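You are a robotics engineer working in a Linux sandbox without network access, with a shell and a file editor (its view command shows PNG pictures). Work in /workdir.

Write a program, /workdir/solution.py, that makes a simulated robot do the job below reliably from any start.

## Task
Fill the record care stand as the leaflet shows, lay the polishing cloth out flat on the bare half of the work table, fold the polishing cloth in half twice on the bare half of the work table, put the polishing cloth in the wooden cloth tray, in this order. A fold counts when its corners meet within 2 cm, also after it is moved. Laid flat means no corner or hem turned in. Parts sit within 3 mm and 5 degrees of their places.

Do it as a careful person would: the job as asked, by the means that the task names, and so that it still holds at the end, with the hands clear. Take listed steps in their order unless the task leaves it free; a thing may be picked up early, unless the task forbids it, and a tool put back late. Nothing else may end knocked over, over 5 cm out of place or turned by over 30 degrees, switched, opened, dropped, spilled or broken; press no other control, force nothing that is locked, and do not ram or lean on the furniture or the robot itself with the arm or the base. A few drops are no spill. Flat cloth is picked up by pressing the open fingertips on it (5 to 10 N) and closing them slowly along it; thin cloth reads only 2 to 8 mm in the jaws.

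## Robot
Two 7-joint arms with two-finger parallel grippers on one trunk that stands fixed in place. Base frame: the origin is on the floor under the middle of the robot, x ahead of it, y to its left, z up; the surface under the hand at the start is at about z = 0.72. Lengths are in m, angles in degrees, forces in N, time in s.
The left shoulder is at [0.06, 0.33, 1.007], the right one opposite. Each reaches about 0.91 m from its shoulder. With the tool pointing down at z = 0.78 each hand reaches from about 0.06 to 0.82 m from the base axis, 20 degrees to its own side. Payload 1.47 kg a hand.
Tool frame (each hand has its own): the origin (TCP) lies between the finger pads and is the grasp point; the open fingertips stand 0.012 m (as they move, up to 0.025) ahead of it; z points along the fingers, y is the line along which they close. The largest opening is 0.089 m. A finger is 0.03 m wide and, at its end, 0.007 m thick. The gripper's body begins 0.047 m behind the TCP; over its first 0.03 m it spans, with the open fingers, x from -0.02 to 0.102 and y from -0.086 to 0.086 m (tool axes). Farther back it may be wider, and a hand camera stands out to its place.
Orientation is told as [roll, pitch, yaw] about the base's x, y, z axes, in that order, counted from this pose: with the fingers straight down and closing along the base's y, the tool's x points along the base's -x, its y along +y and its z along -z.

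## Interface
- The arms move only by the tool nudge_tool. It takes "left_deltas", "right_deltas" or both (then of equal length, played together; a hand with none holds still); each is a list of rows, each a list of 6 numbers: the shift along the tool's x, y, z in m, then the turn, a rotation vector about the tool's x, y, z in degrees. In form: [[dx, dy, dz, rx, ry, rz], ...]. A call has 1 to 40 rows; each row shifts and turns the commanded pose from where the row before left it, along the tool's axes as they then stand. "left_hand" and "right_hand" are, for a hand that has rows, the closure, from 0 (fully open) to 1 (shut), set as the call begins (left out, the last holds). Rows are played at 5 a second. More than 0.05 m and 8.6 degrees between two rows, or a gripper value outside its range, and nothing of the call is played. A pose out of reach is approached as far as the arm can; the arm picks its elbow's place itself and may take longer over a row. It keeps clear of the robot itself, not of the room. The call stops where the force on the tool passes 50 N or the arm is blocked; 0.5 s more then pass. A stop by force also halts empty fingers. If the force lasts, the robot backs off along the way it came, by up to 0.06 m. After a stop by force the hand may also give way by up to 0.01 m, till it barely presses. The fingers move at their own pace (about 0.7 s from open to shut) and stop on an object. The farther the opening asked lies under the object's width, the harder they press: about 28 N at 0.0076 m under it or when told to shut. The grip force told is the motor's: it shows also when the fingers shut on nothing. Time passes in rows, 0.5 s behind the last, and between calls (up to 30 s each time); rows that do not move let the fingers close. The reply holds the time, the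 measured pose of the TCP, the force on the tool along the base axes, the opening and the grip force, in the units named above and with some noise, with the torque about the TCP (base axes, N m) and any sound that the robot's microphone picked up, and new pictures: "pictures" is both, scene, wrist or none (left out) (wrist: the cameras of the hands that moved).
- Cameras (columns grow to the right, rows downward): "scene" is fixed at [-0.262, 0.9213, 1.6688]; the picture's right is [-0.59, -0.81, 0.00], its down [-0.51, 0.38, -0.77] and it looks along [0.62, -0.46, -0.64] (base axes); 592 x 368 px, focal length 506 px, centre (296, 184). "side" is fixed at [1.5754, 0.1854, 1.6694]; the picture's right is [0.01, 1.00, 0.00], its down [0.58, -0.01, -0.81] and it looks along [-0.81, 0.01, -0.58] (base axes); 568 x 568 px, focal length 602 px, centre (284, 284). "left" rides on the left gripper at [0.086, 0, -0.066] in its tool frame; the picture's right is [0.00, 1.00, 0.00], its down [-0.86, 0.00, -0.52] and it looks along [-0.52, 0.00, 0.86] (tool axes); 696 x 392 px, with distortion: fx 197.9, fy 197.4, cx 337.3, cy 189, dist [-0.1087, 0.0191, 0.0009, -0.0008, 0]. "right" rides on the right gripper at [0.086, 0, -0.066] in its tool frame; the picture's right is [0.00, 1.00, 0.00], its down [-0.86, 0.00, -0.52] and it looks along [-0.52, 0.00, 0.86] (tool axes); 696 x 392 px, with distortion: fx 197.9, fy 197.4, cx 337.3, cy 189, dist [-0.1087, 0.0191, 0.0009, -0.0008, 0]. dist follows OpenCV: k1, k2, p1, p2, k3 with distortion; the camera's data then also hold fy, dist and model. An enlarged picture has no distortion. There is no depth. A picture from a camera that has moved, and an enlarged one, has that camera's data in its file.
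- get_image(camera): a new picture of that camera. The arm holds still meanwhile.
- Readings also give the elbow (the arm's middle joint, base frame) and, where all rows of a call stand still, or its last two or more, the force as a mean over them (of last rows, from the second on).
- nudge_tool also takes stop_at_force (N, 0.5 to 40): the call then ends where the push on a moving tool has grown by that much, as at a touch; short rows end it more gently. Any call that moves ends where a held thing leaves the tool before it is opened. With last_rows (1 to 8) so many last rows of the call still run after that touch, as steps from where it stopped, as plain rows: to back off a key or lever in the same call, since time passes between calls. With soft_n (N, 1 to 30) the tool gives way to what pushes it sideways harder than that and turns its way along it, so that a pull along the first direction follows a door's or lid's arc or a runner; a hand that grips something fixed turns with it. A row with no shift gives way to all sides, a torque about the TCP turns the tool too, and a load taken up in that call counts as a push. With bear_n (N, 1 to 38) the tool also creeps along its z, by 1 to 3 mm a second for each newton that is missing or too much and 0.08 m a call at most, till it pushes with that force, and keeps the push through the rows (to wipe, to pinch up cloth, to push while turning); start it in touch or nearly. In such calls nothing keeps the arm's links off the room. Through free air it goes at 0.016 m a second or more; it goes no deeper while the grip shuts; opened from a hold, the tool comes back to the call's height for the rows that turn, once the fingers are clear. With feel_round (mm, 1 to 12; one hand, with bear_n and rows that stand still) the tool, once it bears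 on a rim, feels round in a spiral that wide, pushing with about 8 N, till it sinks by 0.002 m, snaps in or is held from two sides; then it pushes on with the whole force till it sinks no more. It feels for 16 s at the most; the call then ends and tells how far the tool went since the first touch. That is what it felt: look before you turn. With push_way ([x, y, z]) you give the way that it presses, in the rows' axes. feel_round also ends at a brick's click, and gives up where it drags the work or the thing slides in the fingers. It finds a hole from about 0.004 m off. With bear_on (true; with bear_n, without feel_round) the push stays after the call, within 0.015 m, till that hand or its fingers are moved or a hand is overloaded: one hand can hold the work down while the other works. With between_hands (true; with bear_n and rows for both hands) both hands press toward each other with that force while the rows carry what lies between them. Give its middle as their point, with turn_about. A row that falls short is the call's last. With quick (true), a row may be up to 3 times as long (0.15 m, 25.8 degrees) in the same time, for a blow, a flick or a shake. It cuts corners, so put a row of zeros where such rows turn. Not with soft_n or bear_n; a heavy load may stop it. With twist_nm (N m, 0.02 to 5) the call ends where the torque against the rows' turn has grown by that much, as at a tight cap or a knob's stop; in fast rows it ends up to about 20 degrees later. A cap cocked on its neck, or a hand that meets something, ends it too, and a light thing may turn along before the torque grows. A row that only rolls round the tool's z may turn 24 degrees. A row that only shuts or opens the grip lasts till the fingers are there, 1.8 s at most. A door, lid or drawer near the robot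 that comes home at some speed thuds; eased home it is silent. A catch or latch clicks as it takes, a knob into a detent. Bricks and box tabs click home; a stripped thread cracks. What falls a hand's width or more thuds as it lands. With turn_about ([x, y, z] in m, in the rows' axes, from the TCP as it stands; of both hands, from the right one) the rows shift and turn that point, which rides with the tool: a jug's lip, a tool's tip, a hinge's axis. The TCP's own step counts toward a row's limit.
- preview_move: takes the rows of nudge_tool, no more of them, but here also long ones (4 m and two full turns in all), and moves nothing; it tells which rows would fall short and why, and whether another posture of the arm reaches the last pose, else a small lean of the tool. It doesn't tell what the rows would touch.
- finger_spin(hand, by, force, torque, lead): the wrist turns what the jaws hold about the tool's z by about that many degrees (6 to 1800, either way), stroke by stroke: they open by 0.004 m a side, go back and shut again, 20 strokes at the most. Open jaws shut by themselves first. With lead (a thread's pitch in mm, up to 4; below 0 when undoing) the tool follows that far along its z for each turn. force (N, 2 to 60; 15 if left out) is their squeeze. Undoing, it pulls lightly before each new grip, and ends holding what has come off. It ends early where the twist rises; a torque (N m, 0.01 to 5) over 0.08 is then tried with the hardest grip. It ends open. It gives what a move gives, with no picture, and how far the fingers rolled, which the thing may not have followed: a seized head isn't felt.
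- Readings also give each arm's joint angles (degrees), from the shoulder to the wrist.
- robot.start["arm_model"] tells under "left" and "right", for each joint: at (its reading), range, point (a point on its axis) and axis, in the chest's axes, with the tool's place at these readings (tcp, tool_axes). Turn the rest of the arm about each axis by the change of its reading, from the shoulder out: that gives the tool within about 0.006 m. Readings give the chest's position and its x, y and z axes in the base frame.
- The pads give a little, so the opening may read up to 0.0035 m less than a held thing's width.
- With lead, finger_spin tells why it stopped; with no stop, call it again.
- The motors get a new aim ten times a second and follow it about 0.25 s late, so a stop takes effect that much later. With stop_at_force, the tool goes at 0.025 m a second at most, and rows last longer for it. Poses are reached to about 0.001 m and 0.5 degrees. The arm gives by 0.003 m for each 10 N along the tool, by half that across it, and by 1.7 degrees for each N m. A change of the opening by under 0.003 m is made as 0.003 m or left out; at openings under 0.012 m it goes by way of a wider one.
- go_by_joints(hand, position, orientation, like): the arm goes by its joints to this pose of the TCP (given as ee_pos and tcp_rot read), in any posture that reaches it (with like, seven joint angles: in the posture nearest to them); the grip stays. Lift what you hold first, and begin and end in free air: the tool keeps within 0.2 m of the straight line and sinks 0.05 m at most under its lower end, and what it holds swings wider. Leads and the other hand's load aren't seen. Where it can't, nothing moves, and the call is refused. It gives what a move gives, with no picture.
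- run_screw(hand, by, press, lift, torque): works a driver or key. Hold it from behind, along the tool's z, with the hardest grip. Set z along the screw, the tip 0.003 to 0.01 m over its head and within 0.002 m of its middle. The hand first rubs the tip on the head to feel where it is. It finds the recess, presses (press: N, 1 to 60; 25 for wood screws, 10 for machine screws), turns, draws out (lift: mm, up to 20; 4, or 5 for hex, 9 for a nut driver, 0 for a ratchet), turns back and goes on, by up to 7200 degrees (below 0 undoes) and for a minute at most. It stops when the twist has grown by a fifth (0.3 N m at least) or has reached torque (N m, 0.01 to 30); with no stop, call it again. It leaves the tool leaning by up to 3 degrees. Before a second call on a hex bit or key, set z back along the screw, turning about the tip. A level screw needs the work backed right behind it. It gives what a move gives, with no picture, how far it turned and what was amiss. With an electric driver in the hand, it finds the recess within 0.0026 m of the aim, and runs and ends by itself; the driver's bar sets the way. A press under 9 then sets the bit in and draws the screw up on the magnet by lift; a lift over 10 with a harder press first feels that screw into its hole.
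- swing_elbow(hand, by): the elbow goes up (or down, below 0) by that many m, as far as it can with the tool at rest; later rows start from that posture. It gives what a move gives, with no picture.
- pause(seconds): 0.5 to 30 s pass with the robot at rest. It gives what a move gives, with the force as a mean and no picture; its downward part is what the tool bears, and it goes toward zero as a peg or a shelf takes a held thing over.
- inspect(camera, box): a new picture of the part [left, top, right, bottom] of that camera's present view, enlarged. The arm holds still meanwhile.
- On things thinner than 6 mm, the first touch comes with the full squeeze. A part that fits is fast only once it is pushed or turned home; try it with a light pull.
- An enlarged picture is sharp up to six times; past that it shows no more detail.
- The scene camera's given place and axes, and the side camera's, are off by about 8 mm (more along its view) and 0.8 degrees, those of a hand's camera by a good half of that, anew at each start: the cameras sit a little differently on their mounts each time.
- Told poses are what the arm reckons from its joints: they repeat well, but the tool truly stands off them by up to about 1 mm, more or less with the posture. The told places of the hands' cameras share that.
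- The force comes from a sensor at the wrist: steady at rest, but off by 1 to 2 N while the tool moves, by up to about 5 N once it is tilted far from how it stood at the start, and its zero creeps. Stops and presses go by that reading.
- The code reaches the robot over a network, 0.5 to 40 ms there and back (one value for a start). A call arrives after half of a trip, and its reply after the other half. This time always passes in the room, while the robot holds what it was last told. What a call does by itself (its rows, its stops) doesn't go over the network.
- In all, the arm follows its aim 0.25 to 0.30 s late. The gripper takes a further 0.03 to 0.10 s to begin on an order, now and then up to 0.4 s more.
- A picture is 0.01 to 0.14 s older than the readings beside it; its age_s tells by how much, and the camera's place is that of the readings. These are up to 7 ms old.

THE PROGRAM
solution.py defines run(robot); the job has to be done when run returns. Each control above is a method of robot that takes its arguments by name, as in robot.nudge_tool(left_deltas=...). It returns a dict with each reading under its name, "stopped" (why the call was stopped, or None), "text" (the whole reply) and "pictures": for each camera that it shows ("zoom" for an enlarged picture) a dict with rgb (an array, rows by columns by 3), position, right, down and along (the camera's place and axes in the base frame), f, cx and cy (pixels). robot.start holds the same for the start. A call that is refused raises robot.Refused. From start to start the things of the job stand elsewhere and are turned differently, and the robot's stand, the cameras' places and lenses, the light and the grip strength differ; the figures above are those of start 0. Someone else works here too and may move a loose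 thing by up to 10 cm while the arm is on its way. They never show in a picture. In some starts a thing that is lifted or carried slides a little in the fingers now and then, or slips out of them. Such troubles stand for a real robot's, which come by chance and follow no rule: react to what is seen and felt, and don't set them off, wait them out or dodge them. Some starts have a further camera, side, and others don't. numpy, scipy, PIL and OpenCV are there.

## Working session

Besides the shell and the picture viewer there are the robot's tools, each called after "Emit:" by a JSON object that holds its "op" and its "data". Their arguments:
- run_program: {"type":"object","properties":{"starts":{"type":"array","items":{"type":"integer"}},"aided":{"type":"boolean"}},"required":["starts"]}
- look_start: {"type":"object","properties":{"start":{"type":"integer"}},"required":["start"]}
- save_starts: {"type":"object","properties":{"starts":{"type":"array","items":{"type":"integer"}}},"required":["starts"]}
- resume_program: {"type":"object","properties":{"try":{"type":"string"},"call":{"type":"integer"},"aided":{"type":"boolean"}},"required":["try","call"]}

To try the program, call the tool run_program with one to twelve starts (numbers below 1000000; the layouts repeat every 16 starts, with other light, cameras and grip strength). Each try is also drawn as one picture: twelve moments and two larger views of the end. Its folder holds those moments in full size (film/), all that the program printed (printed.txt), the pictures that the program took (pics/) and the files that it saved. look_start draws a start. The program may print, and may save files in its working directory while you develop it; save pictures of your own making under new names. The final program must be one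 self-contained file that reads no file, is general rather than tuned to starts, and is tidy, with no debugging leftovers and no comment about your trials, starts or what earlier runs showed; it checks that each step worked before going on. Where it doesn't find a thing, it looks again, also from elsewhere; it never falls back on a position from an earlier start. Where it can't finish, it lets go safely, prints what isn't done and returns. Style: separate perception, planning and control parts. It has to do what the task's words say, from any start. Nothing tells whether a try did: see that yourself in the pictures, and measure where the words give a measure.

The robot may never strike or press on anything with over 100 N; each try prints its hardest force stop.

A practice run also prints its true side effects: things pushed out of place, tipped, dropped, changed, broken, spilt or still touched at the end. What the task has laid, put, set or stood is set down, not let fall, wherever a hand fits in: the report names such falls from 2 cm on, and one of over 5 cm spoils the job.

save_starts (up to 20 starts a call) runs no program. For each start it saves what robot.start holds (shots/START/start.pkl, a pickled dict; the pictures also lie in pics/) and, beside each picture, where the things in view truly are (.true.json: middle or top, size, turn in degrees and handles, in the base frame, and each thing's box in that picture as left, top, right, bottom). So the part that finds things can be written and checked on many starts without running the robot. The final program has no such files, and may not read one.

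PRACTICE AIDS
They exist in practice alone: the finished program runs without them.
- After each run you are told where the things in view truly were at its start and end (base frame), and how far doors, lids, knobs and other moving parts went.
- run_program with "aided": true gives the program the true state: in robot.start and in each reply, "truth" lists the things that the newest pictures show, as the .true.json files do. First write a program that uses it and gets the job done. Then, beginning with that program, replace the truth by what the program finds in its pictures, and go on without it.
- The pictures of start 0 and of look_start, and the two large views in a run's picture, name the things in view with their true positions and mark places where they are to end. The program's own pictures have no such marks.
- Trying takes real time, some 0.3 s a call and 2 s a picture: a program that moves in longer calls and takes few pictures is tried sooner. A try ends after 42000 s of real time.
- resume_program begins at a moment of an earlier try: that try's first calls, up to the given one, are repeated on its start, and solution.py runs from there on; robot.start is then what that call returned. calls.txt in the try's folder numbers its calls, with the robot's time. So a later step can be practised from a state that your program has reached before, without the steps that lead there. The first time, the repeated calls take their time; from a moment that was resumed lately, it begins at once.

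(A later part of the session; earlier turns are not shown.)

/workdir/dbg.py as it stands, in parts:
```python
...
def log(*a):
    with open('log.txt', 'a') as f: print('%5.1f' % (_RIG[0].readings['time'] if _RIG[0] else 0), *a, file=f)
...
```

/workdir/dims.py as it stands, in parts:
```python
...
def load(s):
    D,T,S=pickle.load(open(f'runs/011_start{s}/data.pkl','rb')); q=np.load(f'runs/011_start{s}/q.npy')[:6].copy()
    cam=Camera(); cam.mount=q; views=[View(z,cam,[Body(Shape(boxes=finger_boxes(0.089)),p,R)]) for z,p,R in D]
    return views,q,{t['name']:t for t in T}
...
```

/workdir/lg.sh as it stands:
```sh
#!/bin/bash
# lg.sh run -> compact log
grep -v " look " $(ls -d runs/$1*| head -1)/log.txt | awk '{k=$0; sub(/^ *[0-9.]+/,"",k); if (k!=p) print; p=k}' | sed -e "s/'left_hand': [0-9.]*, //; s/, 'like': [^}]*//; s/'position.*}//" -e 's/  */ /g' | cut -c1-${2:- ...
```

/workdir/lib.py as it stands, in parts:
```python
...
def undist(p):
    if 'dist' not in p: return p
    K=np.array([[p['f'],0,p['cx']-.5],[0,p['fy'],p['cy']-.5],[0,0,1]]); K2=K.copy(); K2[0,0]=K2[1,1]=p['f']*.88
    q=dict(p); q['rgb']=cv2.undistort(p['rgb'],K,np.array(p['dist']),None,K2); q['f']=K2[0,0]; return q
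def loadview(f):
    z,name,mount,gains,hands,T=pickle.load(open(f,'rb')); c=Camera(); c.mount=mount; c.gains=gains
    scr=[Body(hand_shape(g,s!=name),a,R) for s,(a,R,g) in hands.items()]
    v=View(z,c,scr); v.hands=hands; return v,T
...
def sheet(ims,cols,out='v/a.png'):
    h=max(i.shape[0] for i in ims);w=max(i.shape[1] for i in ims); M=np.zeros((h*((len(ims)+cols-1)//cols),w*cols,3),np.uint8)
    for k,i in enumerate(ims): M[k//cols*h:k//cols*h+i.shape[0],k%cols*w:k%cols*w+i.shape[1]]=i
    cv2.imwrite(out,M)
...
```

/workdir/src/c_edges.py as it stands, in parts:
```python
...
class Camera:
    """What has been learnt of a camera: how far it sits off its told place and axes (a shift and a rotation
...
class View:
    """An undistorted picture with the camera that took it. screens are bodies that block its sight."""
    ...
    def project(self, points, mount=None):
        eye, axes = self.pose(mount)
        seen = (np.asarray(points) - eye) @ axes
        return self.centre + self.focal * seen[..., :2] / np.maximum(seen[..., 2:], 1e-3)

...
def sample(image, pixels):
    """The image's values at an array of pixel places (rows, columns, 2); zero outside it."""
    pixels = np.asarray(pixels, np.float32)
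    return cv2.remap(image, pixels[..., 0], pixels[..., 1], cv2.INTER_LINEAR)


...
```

View /workdir/start0/pics/000_scene.png

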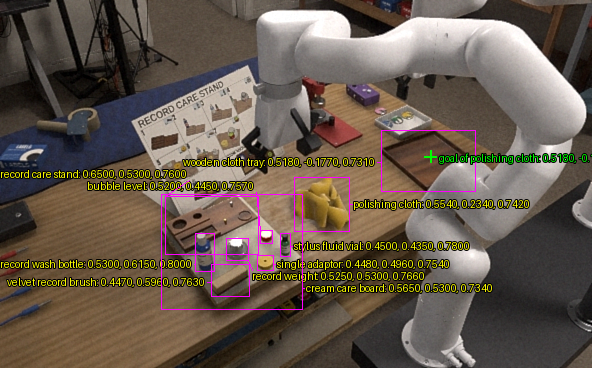

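```bash
cd /workdir && cat > t.py <<'E'
from lib import *
for s in range(16):
    T={}
    for f in glob.glob('shots/%d/pics/*.true.json'%s):
        T.update({t['name']:t for t in json.load(open(f))['things']})
    b=T['cream care board']['centre']; tr=T.get('tray') or T.get('wooden cloth tray'); c=T['polishing cloth']
    st=pickle.load(open('shots/%d/start.pkl'%s,'rb'))
    print(s,'board',b[:2],'edge %.3f'%(b[0]-.195),'free y %.3f..%.3f'%((tr.get('top') or tr['centre'])[1]+.125,b[1]-.12),'tray',tr.get('top') or tr['centre'],tr['yaw'],'c1',(np.array(c['own_corners'][1])-b)[:2]*1000,list(st['pictures']), st['left_ee_pos'], st['right_ee_pos'])
E
python t.py; ls runs/00[5-9]_start9 runs/010_start9 runs/017_start9 | grep -v "^$" | tr '\n' ' '; ./lg.sh 025 220; ./lg.sh 026 220
```

```text
0 board [0.565, 0.53] edge 0.370 free y -0.052..0.410 tray [0.518, -0.177, 0.725] -98.0 c1 [  71. -362.] ['scene', 'right', 'left', 'side'] [0.3944, 0.474, 1.0973] [0.4624, 0.02, 1.07]
1 board [0.665, 0.38] edge 0.470 free y -0.173..0.260 tray [0.616, -0.298, 0.725] -94.0 c1 [  71. -362.] ['scene', 'right', 'left', 'side'] [0.4748, 0.3978, 1.0367] [0.4608, -0.0356, 0.9925]
2 board [0.615, 0.43] edge 0.420 free y -0.129..0.310 tray [0.553, -0.254, 0.725] -89.0 c1 [  71. -362.] ['scene', 'right', 'left', 'side'] [0.4304, 0.3885, 1.045] [0.462, -0.029, 1.0184]
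3 board [0.665, 0.48] edge 0.470 free y -0.095..0.360 tray [0.617, -0.22, 0.725] -90.0 c1 [  71. -362.] ['scene', 'right', 'left', 'side'] [0.4133, 0.5171, 1.0968] [0.4626, 0.0148, 0.9997]
4 board [0.615, 0.38] edge 0.420 free y -0.132..0.260 tray [0.576, -0.257, 0.725] -91.0 c1 [  71. -362.] ['scene', 'right', 'left', 'side'] [0.4421, 0.4385, 1.0727] [0.3889, -0.0474, 1.0846]
5 board [0.515, 0.48] edge 0.320 free y -0.029..0.360 tray [0.453, -0.154, 0.725] -92.0 c1 [  71. -362.] ['scene', 'right', 'left', 'side'] [0.44, 0.491, 1.0908] [0.3904, 0.0317, 1.0951]
6 board [0.665, 0.48] edge 0.470 free y -0.095..0.360 tray [0.607, -0.22, 0.725] -86.0 c1 [  71. -362.] ['scene', 'right', 'left', 'side'] [0.428, 0.482, 1.0971] [0.5058, 0.0217, 1.0521]
7 board [0.665, 0.43] edge 0.470 free y -0.135..0.310 tray [0.622, -0.26, 0.725] -89.0 c1 [  71. -362.] ['scene', 'right', 'left', 'side'] [0.4, 0.3543, 1.0859] [0.4612, 0.0356, 1.0319]
8 board [0.565, 0.48] edge 0.370 free y -0.055..0.360 tray [0.509, -0.18, 0.725] -92.0 c1 [  71. -362.] ['scene', 'right', 'left', 'side'] [0.3594, 0.5304, 1.0968] [0.4626, 0.0127, 1.0618]
9 board [0.565, 0.38] edge 0.370 free y -0.150..0.260 tray [0.507, -0.275, 0.725] -88.0 c1 [  71. -362.] ['scene', 'right', 'left', 'side'] [0.446, 0.4439, 1.0956] [0.3907, -0.0286, 1.0849]
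10 board [0.565, 0.38] edge 0.370 free y -0.160..0.260 tray [0.525, -0.285, 0.725] -90.0 c1 [  71. -362.] ['scene', 'right', 'left', 'side'] [0.4637, 0.4422, 0.9976] [0.4617, -0.026, 1.0902]
11 board [0.665, 0.43] edge 0.470 free y -0.093..0.310 tray [0.605, -0.218, 0.725] -92.0 c1 [  71. -362.] ['scene', 'right', 'left', 'side'] [0.423, 0.4812, 1.0562] [0.4614, -0.0399, 0.9944]
12 board [0.665, 0.43] edge 0.470 free y -0.134..0.310 tray [0.619, -0.259, 0.725] -96.0 c1 [  71. -362.] ['scene', 'right', 'left', 'side'] [0.4258, 0.3439, 1.0616] [0.4617, 0.0266, 1.0299]
13 board [0.515, 0.38] edge 0.320 free y -0.165..0.260 tray [0.458, -0.29, 0.725] -88.0 c1 [  71. -362.] ['scene', 'right', 'left', 'side'] [0.4339, 0.5047, 0.9911] [0.4618, 0.025, 1.0219]
14 board [0.515, 0.53] edge 0.320 free y -0.009..0.410 tray [0.468, -0.134, 0.725] -97.0 c1 [  71. -362.] ['scene', 'right', 'left', 'side'] [0.3183, 0.4472, 1.0674] [0.4625, 0.011, 1.0819]
15 board [0.665, 0.38] edge 0.470 free y -0.159..0.260 tray [0.609, -0.284, 0.725] -94.0 c1 [  71. -362.] ['scene', 'right', 'left', 'side'] [0.4983, 0.3878, 1.0279] [0.39, -0.0347, 1.0661]
runs/005_start9: calls.txt film film.png pics printed.txt solution.py runs/006_start9: calls.txt film film.png pics printed.txt solution.py runs/007_start9: calls.txt film film.png pics printed.txt solution.py runs/008_start9: calls.txt film film.png pics printed.txt solution.py runs/009_start9: calls.txt film film.png pics printed.txt solution.py runs/010_start9: calls.txt film film.png pics printed.txt solution.py runs/017_start9: calls.txt film film.png log.txt pics printed.txt s006_dragged.png s010_top.png s011_end.png solution.py v006.pkl v010.pkl v011.pkl 196.7 TRUE corners [[376, 197, 721], [386, -115, 732], [697, -113, 721], [682, 180, 732]] open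 0.98 top 0.732 sides [306.7 312.4 311.2 293.6]
200.7 #1 nudge 16 {'right_hand': 0.26} l [532. 165.3 760.3] [ 0.1 -0.2 89.6] gap 65.9 g0 F[-0.5 0.4 -0.1] r [539.1 -92.5 759.2] [ -0.2 0.1 -90.3] gap 65.9 g0 F[0. 0.1 0.1] 
202.2 #2 nudge 5 l [532.1 164.8 742.5] [-0.2 0.4 90.1] gap 65.9 g0 F[-0.4 0.2 0. ] r [540.5 -91.3 742.2] [ -0.2 0.1 -89.8] gap 65.9 g0 F[0.2 0.3 0.3] 
203.2 #3 nudge 2 {'bear_n': 7} l [532.7 164.4 740.8] [-0.1 0.3 90.1] gap 66.7 g2 F[-1.7 1. 7. ] r [541.3 -91.2 740.4] [ -0.1 0.1 -89.8] gap 66.7 g2 F[-1.4 -0.3 6.6] 
209.0 #4 nudge 2 {'right_hand': 1.0, 'bear_n': 7} l [533.5 163.9 745.9] [-0.5 0.2 90.1] gap 2.7 g3 F[-0.3 0.6 6.4] r [540.9 -90.3 745.7] [ -0.1 0.1 -89.8] gap 2.7 g7 F[-1.3 0.7 7. ] 
209.0 TRUE corners [[410, 198, 721], [421, -115, 732], [664, -119, 721], [651, 184, 732]] open 0.78 top 0.75 sides [241.7 313.4 243.3 303.5]
209.0 off {'left': 0, 'right': 0} [ 34. 35. -33. -31.]
209.0 TRUE corners [[410, 198, 721], [421, -115, 732], [664, -119, 721], [651, 184, 732]] open 0.78 top 0.75 sides [241.7 313.4 243.3 303.5]
212.5 #6 nudge 14 l [629.4 165.9 899.9] [ 0.6 -0.1 90.1] gap 2.0 g28 F[-0.8 -0.7 -0.3] r [629.3 -93.3 901.3] [ 0.1 -0.1 -89.8] gap 2.7 g7 F[-0.1 1.2 -0.3] 
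212.5 TRUE corners [[631, 201, 755], [626, -113, 755], [641, -115, 750], [649, 180, 763]] open 0.08 top 0.904 sides [ 28.8 314. 15.9 295.4]
216.5 #7 nudge 17 l [430.5 165.1 750.8] [-35.1 0.4 89.9] gap 2.0 g28 F[-0.3 0.7 -0.1] r [430.9 -90.2 753.6] [ 35.3 0. -90.3] gap 2.7 g8 F[0.8 1.2 4.4] 
218.7 #8 nudge 3 {'right_hand': 0.78} l [430.5 164.3 751.1] [-35.1 0.4 90. ] gap 19.9 g0 F[-0.6 0.6 -0.3] r [430.9 -90.1 754. ] [ 35.5 0. -90.2] gap 19.9 g0 F[0.1 0.5 0.4] 
221.9 #9 nudge 12 l [399.8 164.5 860.4] [-0.2 0. 90. ] gap 19.9 g0 F[-0.3 0.5 -0.1] r [399.8 -92.4 858.7] [ -0.4 0.1 -89.9] gap 19.9 g0 F[-0.1 0.2 -0.1] 
224.2 #10 nudge 9 r [ 419.2 -250.2 950.4] [ 0. -0.4 -70.4] gap 19.9 g0 F[ 0.1 0.3 -0.1] 
224.2 TRUE corners [[545, 203, 721], [552, -113, 721], [565, -112, 722], [548, 183, 732]] open 0.48 top 0.744 sides [ 23. 316.1 13.1 295.7]
224.2 done real 218
224.3 TRUE corners [[545, 203, 721], [552, -113, 721], [565, -112, 722], [548, 183, 732]] open 0.48 top 0.744 sides [ 23. 316.1 13.1 295.7]
226.7 #1 nudge 9 r [ 359.8 -200.5 920.6] [ -0.2 0.5 -40. ] gap 19.9 g0 F[0. 0.1 0.1] 
230.5 #2 nudge 16 {'left_hand': 0.28} l [485.3 44.2 758.2] [0.5 0.1 0.2] gap 63.6 g0 F[-0.5 0.4 -0.4] 
232.1 #3 nudge 5 l [484.3 43.9 742.5] [-0.1 0.1 0.2] gap 63.6 g0 F[-0.3 0.3 -0.4] 
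233.0 #4 nudge 2 {'bear_n': 7} l [485.2 43.6 741.6] [-0.1 -0.1 0.2] gap 64.0 g1 F[-2.3 0.6 7.1] 
238.8 #5 nudge 2 {'bear_n': 7} l [486.8 42.5 746.2] [-0.4 -0.3 -0.1] gap 2.7 g9 F[-1. 0.6 7.7] 
238.8 TRUE corners [[550, 179, 721], [551, -95, 721], [564, -84, 723], [550, 155, 733]] open 0.4 top 0.752 sides [ 26.8 274. 17.1 239.6]
238.8 [-24. 18. 28. -28.]
238.8 TRUE corners [[550, 179, 721], [551, -95, 721], [564, -84, 722], [550, 155, 733]] open 0.4 top 0.752 sides [ 26.8 274. 17.1 239.7]
242.1 #8 nudge 13 l [483.9 115.9 900.4] [ 0.2 0.5 -0.1] gap 2.7 g10 F[-0.3 0.6 -0.5] 
242.1 TRUE corners [[538, 132, 729], [542, 106, 732], [556, 96, 748], [522, 148, 761]] open 0.09 top 0.905 sides [39.2 26.5 23.5 63.5]
247.6 #10 nudge 16 l [486.1 -66.6 754.1] [34.9 -0.4 0.3] gap 2.7 g9 F[-0.4 0.5 1.1] 
247.6 TRUE corners [[545, 89, 722], [543, 81, 721], [546, 21, 721], [546, 65, 733]] open 0.24 top 0.759 sides [26.4 8.3 60.1 45.6]
249.1 #12 nudge 3 {'left_hand': 0.72} l [486.1 -66.6 754.1] [34.9 -0.4 0.3] gap 25.0 g0 F[-0.4 0.8 -0.1] 
250.7 #13 nudge 11 l [485.7 -74.5 764.5] [34.8 0.1 0. ] gap 25.0 g0 F[-0.2 0.5 -0.7] 
250.7 SHORT time: 250.7 left_ee_pos: [0.4857, -0.0745, 0.7645] left_tcp_rot: [34.8, 0.1, 0.0] left_wrist_force: [-0.2, 0.5, -0.7] left_wrist_torque: [-0.04, -0.05, 0.02] left_finger_gap: 0.025 left_grip_force: 0.0 left_j
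250.7 TRUE corners [[545, 89, 722], [543, 81, 721], [546, 21, 721], [546, 65, 733]] open 0.25 top 0.758 sides [26.4 8.3 60.1 45.6]
250.7 done real 448
```

```bash
cd /workdir && cat > t.py <<'E'
from lib import *
ims=[]
for s in (0,1,5,6,10,14):
    st=pickle.load(open('shots/%d/start.pkl'%s,'rb'))
    ims.append(st['pictures']['right']['rgb'][:260,60:640,::-1])
sheet(ims,3)
ims=[loadview(f)[0].rgb[...,::-1].astype(np.uint8) for f in ('runs/017_start9/v010.pkl','runs/025_start9/v011.pkl')]
sheet(ims,2,'v/b.png')
E
python t.py
```

```text
(no output)
```

View /workdir/v/a.png

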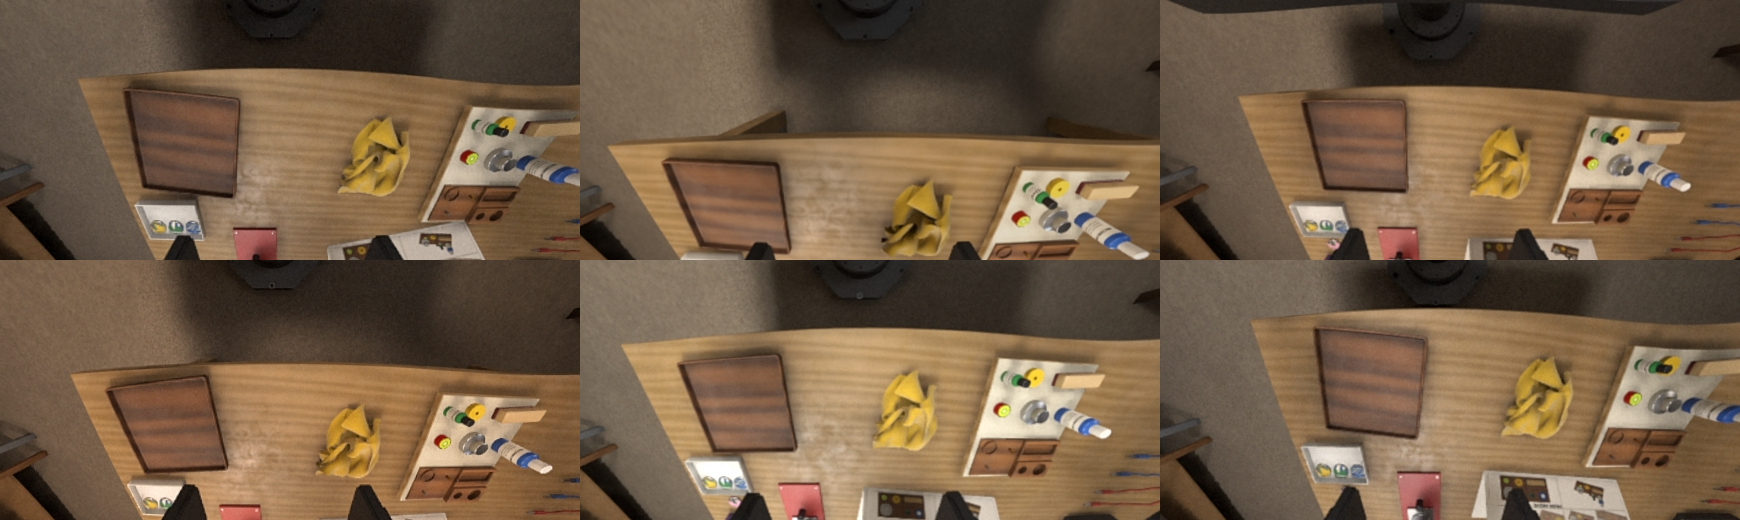

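View /workdir/v/b.png

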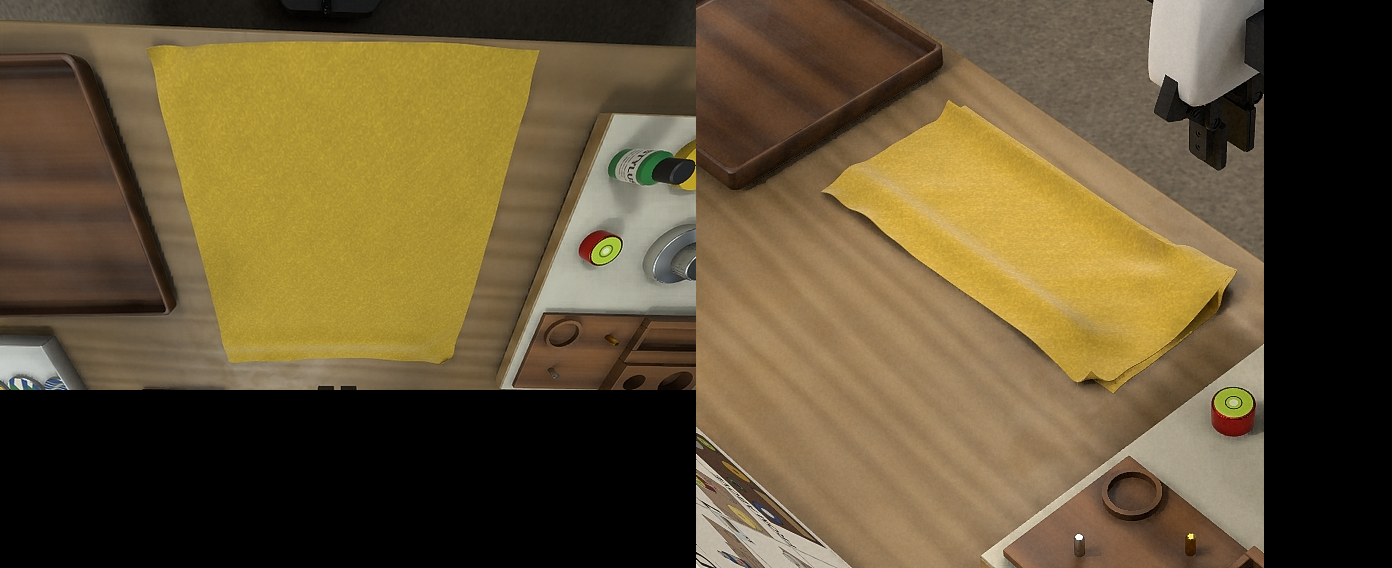

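```bash
cd /workdir && cat > t.py <<'E'
from lib import *
for s in range(16):
    st=pickle.load(open('shots/%d/start.pkl'%s,'rb'))
    T={}
    for f in glob.glob('shots/%d/pics/*.true.json'%s): T.update({t['name']:t for t in json.load(open(f))['things']})
    b=np.array(T['cream care board']['centre'])
    out=[]
    for cam in ('right','left'):
        v=View(undist(st['pictures'][cam]),Camera())
        L=np.log(cv2.GaussianBlur(v.rgb,(0,0),0.8)+4)
        tp=np.array([[b[0]+x,b[1]+y,.72] for x in np.arange(-.17,.12,.005) for y in np.arange(-.52,-.41,.005)]+[[b[0]+x,b[1]+y,.72] for x in np.arange(-.17,.1,.005) for y in np.arange(-.2,-.15,.005)])
        cp=np.array([[b[0]-.011+x,b[1]-.296+y,.75] for x in np.arange(-.04,.04,.003) for y in np.arange(-.025,.025,.003)])
        u=v.project(tp); tp=tp[(u[:,1]<200)&(u[:,0]>5)&(u[:,0]<690)&(u[:,1]>3)]
        u=v.project(cp); cp=cp[(u[:,1]<220)]
        if len(tp)<50 or len(cp)<20: continue
        t=sample(L,v.project(tp)[None])[0]; c=sample(L,v.project(cp)[None])[0]
        f=lambda a:np.c_[a[:,1]-a[:,2],a[:,1]-a[:,0]]
        t,c=f(t),f(c); m=np.median(t,0); t-=m; c-=m
        k=np.polyfit(t[:,1],t[:,0],1)[0]
        I=lambda a:a[:,0]+1.5*a[:,1]
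        out.append('%s m%s sd%s k%.1f cloth%s I t99 %.2f c5 %.2f c50 %.2f'%(cam[0],m,t.std(0),k,np.median(c,0),np.percentile(I(t),99),np.percentile(I(c),5),np.median(I(c))))
    print(s,*out)
E
python t.py
```

```text
0 r m[ 0.33 -0.22] sd[0.05 0.02] k-1.9 cloth[ 0.44 -0.02] I t99 0.08 c5 0.20 c50 0.41 l m[ 0.33 -0.2 ] sd[0.06 0.02] k-2.5 cloth[ 0.63 -0.02] I t99 0.06 c5 0.30 c50 0.59
1 r m[ 0.28 -0.2 ] sd[0.08 0.03] k-2.6 cloth[ 0.62 -0.12] I t99 0.09 c5 0.25 c50 0.44 l m[ 0.37 -0.16] sd[0.06 0.02] k-2.6 cloth[ 0.56 -0.01] I t99 0.03 c5 0.27 c50 0.53
2 r m[ 0.27 -0.15] sd[0.06 0.03] k-2.3 cloth[ 0.5  -0.04] I t99 0.05 c5 0.22 c50 0.44 l m[ 0.32 -0.17] sd[0.06 0.02] k-2.5 cloth[ 0.52 -0.01] I t99 0.04 c5 0.27 c50 0.49
3 r m[ 0.28 -0.19] sd[0.06 0.03] k-2.3 cloth[ 0.49 -0.06] I t99 0.06 c5 0.24 c50 0.38 l m[ 0.33 -0.2 ] sd[0.06 0.02] k-2.7 cloth[ 0.52 -0.02] I t99 0.03 c5 0.28 c50 0.48
4 r m[ 0.25 -0.17] sd[0.08 0.03] k-2.7 cloth[ 0.55 -0.07] I t99 0.09 c5 0.30 c50 0.45 l m[ 0.35 -0.18] sd[0.05 0.02] k-2.7 cloth[ 0.57 -0.02] I t99 0.04 c5 0.31 c50 0.54
5 r m[ 0.34 -0.23] sd[0.06 0.03] k-1.7 cloth[ 0.5  -0.03] I t99 0.04 c5 0.22 c50 0.44 l m[ 0.34 -0.18] sd[0.06 0.02] k-2.7 cloth[ 0.63 -0.03] I t99 0.09 c5 0.36 c50 0.58
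6 r m[ 0.38 -0.27] sd[0.07 0.03] k-2.2 cloth[ 0.52 -0.05] I t99 0.06 c5 0.21 c50 0.46 l m[ 0.41 -0.24] sd[0.06 0.02] k-2.8 cloth[ 0.52 -0.01] I t99 0.04 c5 0.30 c50 0.50
7 r m[ 0.3  -0.18] sd[0.08 0.03] k-2.5 cloth[ 0.55 -0.09] I t99 0.08 c5 0.26 c50 0.45 l m[ 0.31 -0.17] sd[0.04 0.02] k-2.4 cloth[ 0.5  -0.03] I t99 0.03 c5 0.27 c50 0.44
8 r m[ 0.22 -0.11] sd[0.06 0.02] k-2.4 cloth[ 0.45 -0.02] I t99 0.05 c5 0.22 c50 0.42 l m[ 0.27 -0.16] sd[0.05 0.02] k-2.8 cloth[ 0.56 -0.02] I t99 0.04 c5 0.30 c50 0.53
9 r m[ 0.25 -0.14] sd[0.07 0.03] k-2.3 cloth[ 0.52 -0.04] I t99 0.06 c5 0.25 c50 0.45 l m[ 0.31 -0.15] sd[0.07 0.02] k-2.6 cloth[ 0.67 -0.03] I t99 0.17 c5 0.40 c50 0.62
10 r m[ 0.3  -0.18] sd[0.07 0.03] k-2.4 cloth[ 0.5  -0.03] I t99 0.06 c5 0.22 c50 0.45 l m[ 0.36 -0.19] sd[0.06 0.02] k-1.9 cloth[ 0.65 -0.01] I t99 0.06 c5 0.35 c50 0.61
11 r m[ 0.26 -0.16] sd[0.07 0.03] k-2.5 cloth[ 0.41 -0.06] I t99 0.07 c5 0.16 c50 0.32 l m[ 0.34 -0.21] sd[0.05 0.02] k-2.5 cloth[ 0.56 -0.01] I t99 0.04 c5 0.26 c50 0.53
12 r m[ 0.24 -0.18] sd[0.08 0.03] k-2.8 cloth[ 0.57 -0.08] I t99 0.10 c5 0.28 c50 0.44 l m[ 0.29 -0.18] sd[0.05 0.02] k-2.6 cloth[ 0.49 -0.03] I t99 0.04 c5 0.26 c50 0.44
13 r m[ 0.29 -0.15] sd[0.06 0.03] k-2.0 cloth[ 0.49 -0.02] I t99 0.03 c5 0.24 c50 0.45 l m[ 0.35 -0.18] sd[0.13 0.08] k-0.1 cloth[ 0.74 -0.06] I t99 0.89 c5 0.58 c50 0.66
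14 r m[ 0.33 -0.21] sd[0.05 0.02] k-1.8 cloth[ 0.43 -0.01] I t99 0.04 c5 0.23 c50 0.41 l m[ 0.27 -0.15] sd[0.05 0.02] k-2.7 cloth[ 0.53 -0.02] I t99 0.04 c5 0.28 c50 0.49
15 r m[ 0.25 -0.16] sd[0.08 0.03] k-2.7 cloth[ 0.76 -0.16] I t99 0.09 c5 0.26 c50 0.52 l m[ 0.34 -0.2 ] sd[0.06 0.02] k-2.7 cloth[ 0.54 -0.02] I t99 0.03 c5 0.31 c50 0.52
```

```bash
cd /workdir && ls runs/005_start9/pics runs/006_start9/pics runs/007_start9/pics | tr '\n' ' '; for r in 005 006 007; do sed -n '/^def run/,$p' runs/${r}_start9/solution.py | head -30; cat runs/${r}_start9/printed.txt | cut -c1-200 | tail -8; done
```

```text
runs/005_start9/pics: 000_left.json 000_left.png 000_right.json 000_right.png 000_scene.json 000_scene.png 000_side.json 000_side.png 003_zoom.json 003_zoom.png 009_right.json 009_right.png 012_side.json 012_side.png 014_left.json 014_left.png  runs/006_start9/pics: 015_left.json 015_left.png 019_side.json 019_side.png 022_side.json 022_side.png 024_zoom.json 024_zoom.png  runs/007_start9/pics: 026_zoom.json 026_zoom.png 033_side.json 033_side.png 036_side.json 036_side.png 038_side.json 038_side.png 045_zoom.json 045_zoom.png def run(robot):
    g=Rig(robot); k=corners(g)
    g.go('left',[0.40,0.55,1.0],rot([0,0,0]))
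    overhead(g,'right',[0.55,0.08],0.25); g.zoom('right',[220,60,460,260])
    d=np.array([-0.8,0.6])
    p=k[1][:2]+0.016*d
    pinch(g,{'right':(p,rot([0,0,-37]))},gap=0.03)
    g.pic('right')
    pts=[[*p,0.85],[0.56,0.05,1.0],[0.52,0.05,1.2]]
    g.move({'right':[(p,leaned('right',p,rot([0,0,0]))) for p in pts]},step=0.04); g.show(); g.pic('side'); corners(g)
    g.go('left',[0.45,0.38,1.0],rot([-70,0,0])@Rot.from_euler('z',90,degrees=True).as_matrix()); g.show(); g.pic('left'); corners(g)
  corners [[0.574, 0.063, 0.721], [0.636, 0.018, 0.725], [0.55, 0.124, 0.721], [0.448, 0.106, 0.721]] open 0.21 top 0.793 edges [0.1331 0.0767 0.1366 0.1036]
bear t=9.4 real=34 l:[0.3997 0.5494 1.0002] [0.0, 0.0, 0.0] gap 0.0889 g 0.0 F[ 0.3  0.2 -0.4] r:[0.6245 0.0285 0.7468] [-0.2, 0.1, -36.6] gap 0.03 g 0.9 F[-1.4 -0.3  6.3]
shut t=10.6 real=43 l:[0.3997 0.5494 1.0002] [0.0, 0.0, 0.0] gap 0.0889 g 0.1 F[ 0.4  0.2 -0.5] r:[0.6249 0.0282 0.7465] [0.0, 0.1, -36.6] gap 0.0016 g 27.9 F[-1.3 -0.9  6.7]
 t=14.4 real=67 l:[0.3999 0.5494 1.    ] [0.0, 0.0, 0.0] gap 0.0889 g 0.1 F[-0.3  0.7 -0.5] r:[0.5183 0.0515 1.1946] [6.7, -8.3, -0.9] gap 0.0016 g 28.0 F[ 0.4 -0.3  0.1]
  corners [[0.517, 0.099, 0.909], [0.53, 0.056, 1.144], [0.514, 0.078, 0.946], [0.541, 0.009, 0.808]] open 0.13 top 1.181 edges [0.1374 0.2393 0.1999 0.1566]
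 t=17.8 real=87 l:[0.4506 0.3801 0.9997] [0.1, -69.8, -90.0] gap 0.0889 g 0.0 F[ 0.1  0.1 -0.3] r:[0.5184 0.0512 1.1949] [6.7, -8.3, -0.9] gap 0.0016 g 27.7 F[-0.2 -0.1  0.2]
  corners [[0.521, 0.074, 0.91], [0.526, 0.058, 1.141], [0.462, 0.053, 0.924], [0.517, 0.059, 0.801]] open 0.14 top 1.177 edges [0.1101 0.2316 0.2263 0.1349]
def run(robot):
    g=Rig(robot)
    g.go('left',[0.40,0.55,1.0],rot([0,0,0]))
    pts=[[0.52,0.20,1.14],[0.52,0.20,1.125],[0.52,0.15,1.085],[0.52,0.08,1.02],[0.52,-0.02,0.92],[0.52,-0.10,0.82],[0.52,-0.15,0.775]]
    g.move({'right':[(p,leaned('right',p,rot([0,0,0]))) for p in pts[:2]]},step=0.035); g.show(); g.pic('side'); corners(g)
    g.move({'right':[(p,leaned('right',p,rot([0,0,0]))) for p in pts[2:]]},step=0.035); g.show(); g.pic('side'); corners(g)
    overhead(g,'left',[0.52,0.15],0.3); g.zoom('left',[150,40,490,300])
 t=23.0 real=28 l:[0.4002 0.5503 1.0003] [0.1, 0.0, -0.1] gap 0.0889 g 0.0 F[-0.1  0.1 -0.2] r:[0.5199 0.2004 1.1249] [15.5, -13.2, -1.7] gap 0.0016 g 27.6 F[-0.1  0.3  0.7]
  corners [[0.55, 0.224, 0.842], [0.532, 0.211, 1.073], [0.47, 0.206, 0.85], [0.517, 0.217, 0.73]] open 0.14 top 1.107 edges [0.117  0.2321 0.2315 0.1293]
 t=26.8 real=51 l:[0.4004 0.5501 1.0003] [0.1, 0.0, -0.1] gap 0.0889 g 0.0 F[ 0.4  0.2 -0.3] r:[ 0.5207 -0.1497  0.775 ] [0.0, -0.1, 0.2] gap 0.0016 g 28.4 F[0.2 0.2 0.1]
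  corners [[0.541, 0.095, 0.737], [0.527, -0.128, 0.739], [0.459, 0.034, 0.726], [0.537, 0.18, 0.732]] open 0.4 top 0.764 edges [0.0852 0.2234 0.1762 0.1656]
def run(robot):
    g=Rig(robot)
    P=unproj(load('/workdir/runs/006_start9/pics/024_zoom.png'),[297,37],0.725)[0]; print(P)
    p=P[:2]+[0.014,0]
    pinch(g,{'left':(p,rot([0,0,0]))},gap=0.03)
    both(g,[[0.48,0.0,0.85],[0.46,0.05,1.06]],0.115); g.show(); g.pic('side'); corners(g)
    both(g,[[0.46,0.05,1.06]],0.19,stop_at_force=3,step=0.005); g.show(); g.pic('side'); corners(g)
    half=(g.pos('left')[1]-g.pos('right')[1])/2-0.003
    both(g,[[0.40,0.05,1.06],[0.40,0.05,1.03],[0.47,0.05,0.98],[0.57,0.05,0.88],[0.68,0.05,0.77]],half,step=0.035); g.show(); g.pic('side'); corners(g)
    g.grip(['left','right'],clos(0.04),n=2)
    both(g,[[0.68,0.05,0.85]],half)
    g.go('right',[0.4,-0.3,1.0],rot([0,0,0]))
    overhead(g,'left',[0.55,0.08],0.36); g.zoom('left',[150,40,490,300]); corners(g)
 t=40.7 real=65 l:[0.461  0.164  1.0575] [0.3, 0.5, -0.1] gap 0.0016 g 27.5 F[ 0.1  0.2 -0.8] r:[ 0.4609 -0.0651  1.0597] [0.1, 0.2, -0.3] gap 0.0016 g 27.5 F[ 0.2 -0.5 -0.1]
  corners [[0.516, 0.17, 0.952], [0.465, -0.055, 1.01], [0.443, -0.024, 0.784], [0.452, 0.213, 0.895]] open 0.18 top 1.049 edges [0.0959 0.2379 0.2292 0.2619]
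  STOP stopped in row 10 (left hand): the force on the tool changed by as much as was asked; the commanded pose now lies on the row's line, as far along as the tool got
 t=43.2 real=83 l:[0.461  0.1992 1.0579] [0.2, 0.5, -0.2] gap 0.0016 g 27.3 F[-0.7 -2.4  0.3] r:[ 0.4611 -0.1004  1.0598] [0.5, 0.2, -0.2] gap 0.0016 g 28.0 F[ 0.1  2.6 -0.2]
  corners [[0.524, 0.132, 0.98], [0.467, -0.101, 1.008], [0.447, -0.04, 0.79], [0.443, 0.225, 0.876]] open 0.15 top 1.055 edges [0.1613 0.2415 0.2273 0.2786]
 t=47.0 real=110 l:[0.6817 0.1963 0.7718] [-0.3, -0.1, 0.2] gap 0.0016 g 27.7 F[-0.4 -1.3  0.5] r:[ 0.6805 -0.0983  0.7711] [-0.3, -0.2, 0.3] gap 0.0016 g 27.9 F[0.2 1.3 0.3]
  corners [[0.731, 0.148, 0.721], [0.69, -0.105, 0.724], [0.473, -0.037, 0.726], [0.583, 0.238, 0.721]] open 0.61 top 0.767 edges [0.1732 0.2563 0.2274 0.2962]
  corners [[0.715, 0.123, 0.721], [0.664, -0.101, 0.749], [0.461, -0.039, 0.726], [0.6, 0.236, 0.721]] open 0.66 top 0.754 edges [0.1612 0.2314 0.2135 0.3082]
```

```bash
cd /workdir && cat > t.py <<'E'
from lib import *
fs=['005_start9/pics/003_zoom.png','005_start9/pics/012_side.png','006_start9/pics/024_zoom.png','007_start9/pics/038_side.png','007_start9/pics/045_zoom.png']
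ims=[cv2.imread('runs/'+f) for f in fs]
ims=[cv2.resize(i,(int(i.shape[1]*400/i.shape[0]),400),interpolation=cv2.INTER_AREA) for i in ims]
r1=np.hstack(ims[:3]); r2=np.hstack(ims[3:]); sheet([r1,r2],1)
E
python t.py
```

```text
(no output)
```

View /workdir/v/a.png

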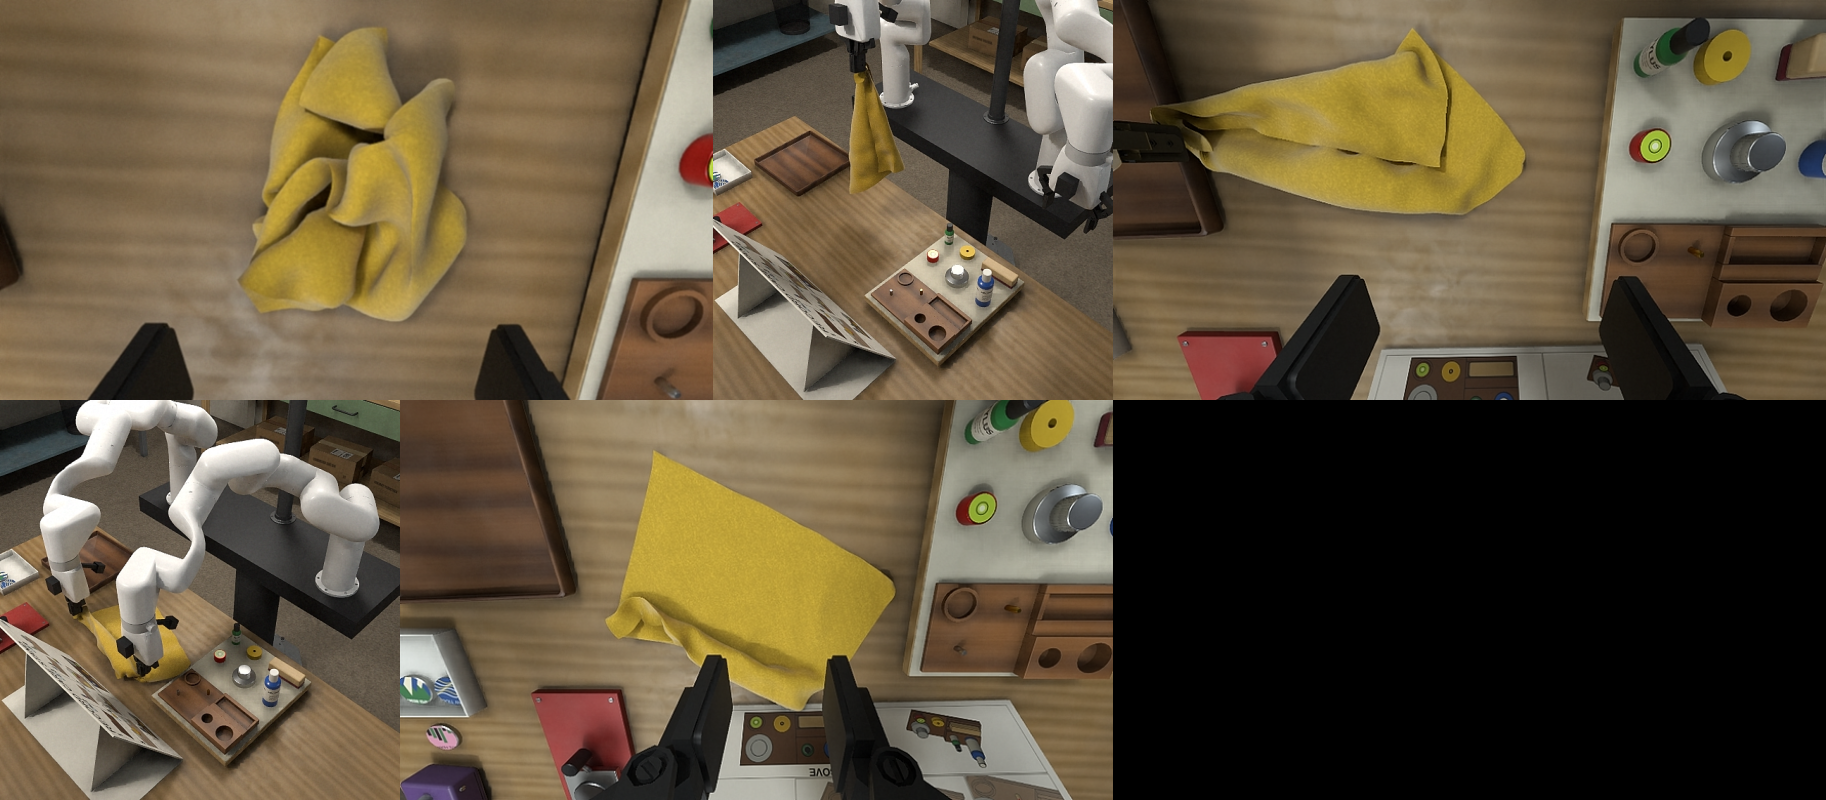

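```bash
cd /workdir && cat > t.py <<'E'
from lib import *
def crop(f,p,r=45,k=5):
    i=cv2.imread('runs/'+f); j=json.load(open('runs/'+f[:-3]+'json'))
    d=np.array(p)-j['position']; z=d@j['along']; F=j.get('f') or j.get('fx')
    u=np.array([j['cx']+F*(d@j['right'])/z,j['cy']+F*(d@j['down'])/z]).astype(int)
    i=np.pad(i,((r,r),(r,r),(0,0))); return cv2.resize(i[u[1]:u[1]+2*r,u[0]:u[0]+2*r],None,fx=k,fy=k,interpolation=cv2.INTER_CUBIC)
ims=[crop('005_start9/pics/012_side.png',[.541,.009,.84]),crop('005_start9/pics/003_zoom.png',[.448,.106,.721]),crop('006_start9/pics/019_side.png',[.517,.217,.75]),crop('006_start9/pics/024_zoom.png',[.537,.18,.732])]
i=cv2.imread('runs/005_start9/pics/014_left.png'); 
sheet([np.hstack(ims),i],1)
E
python t.py
```

```text
(no output)
```

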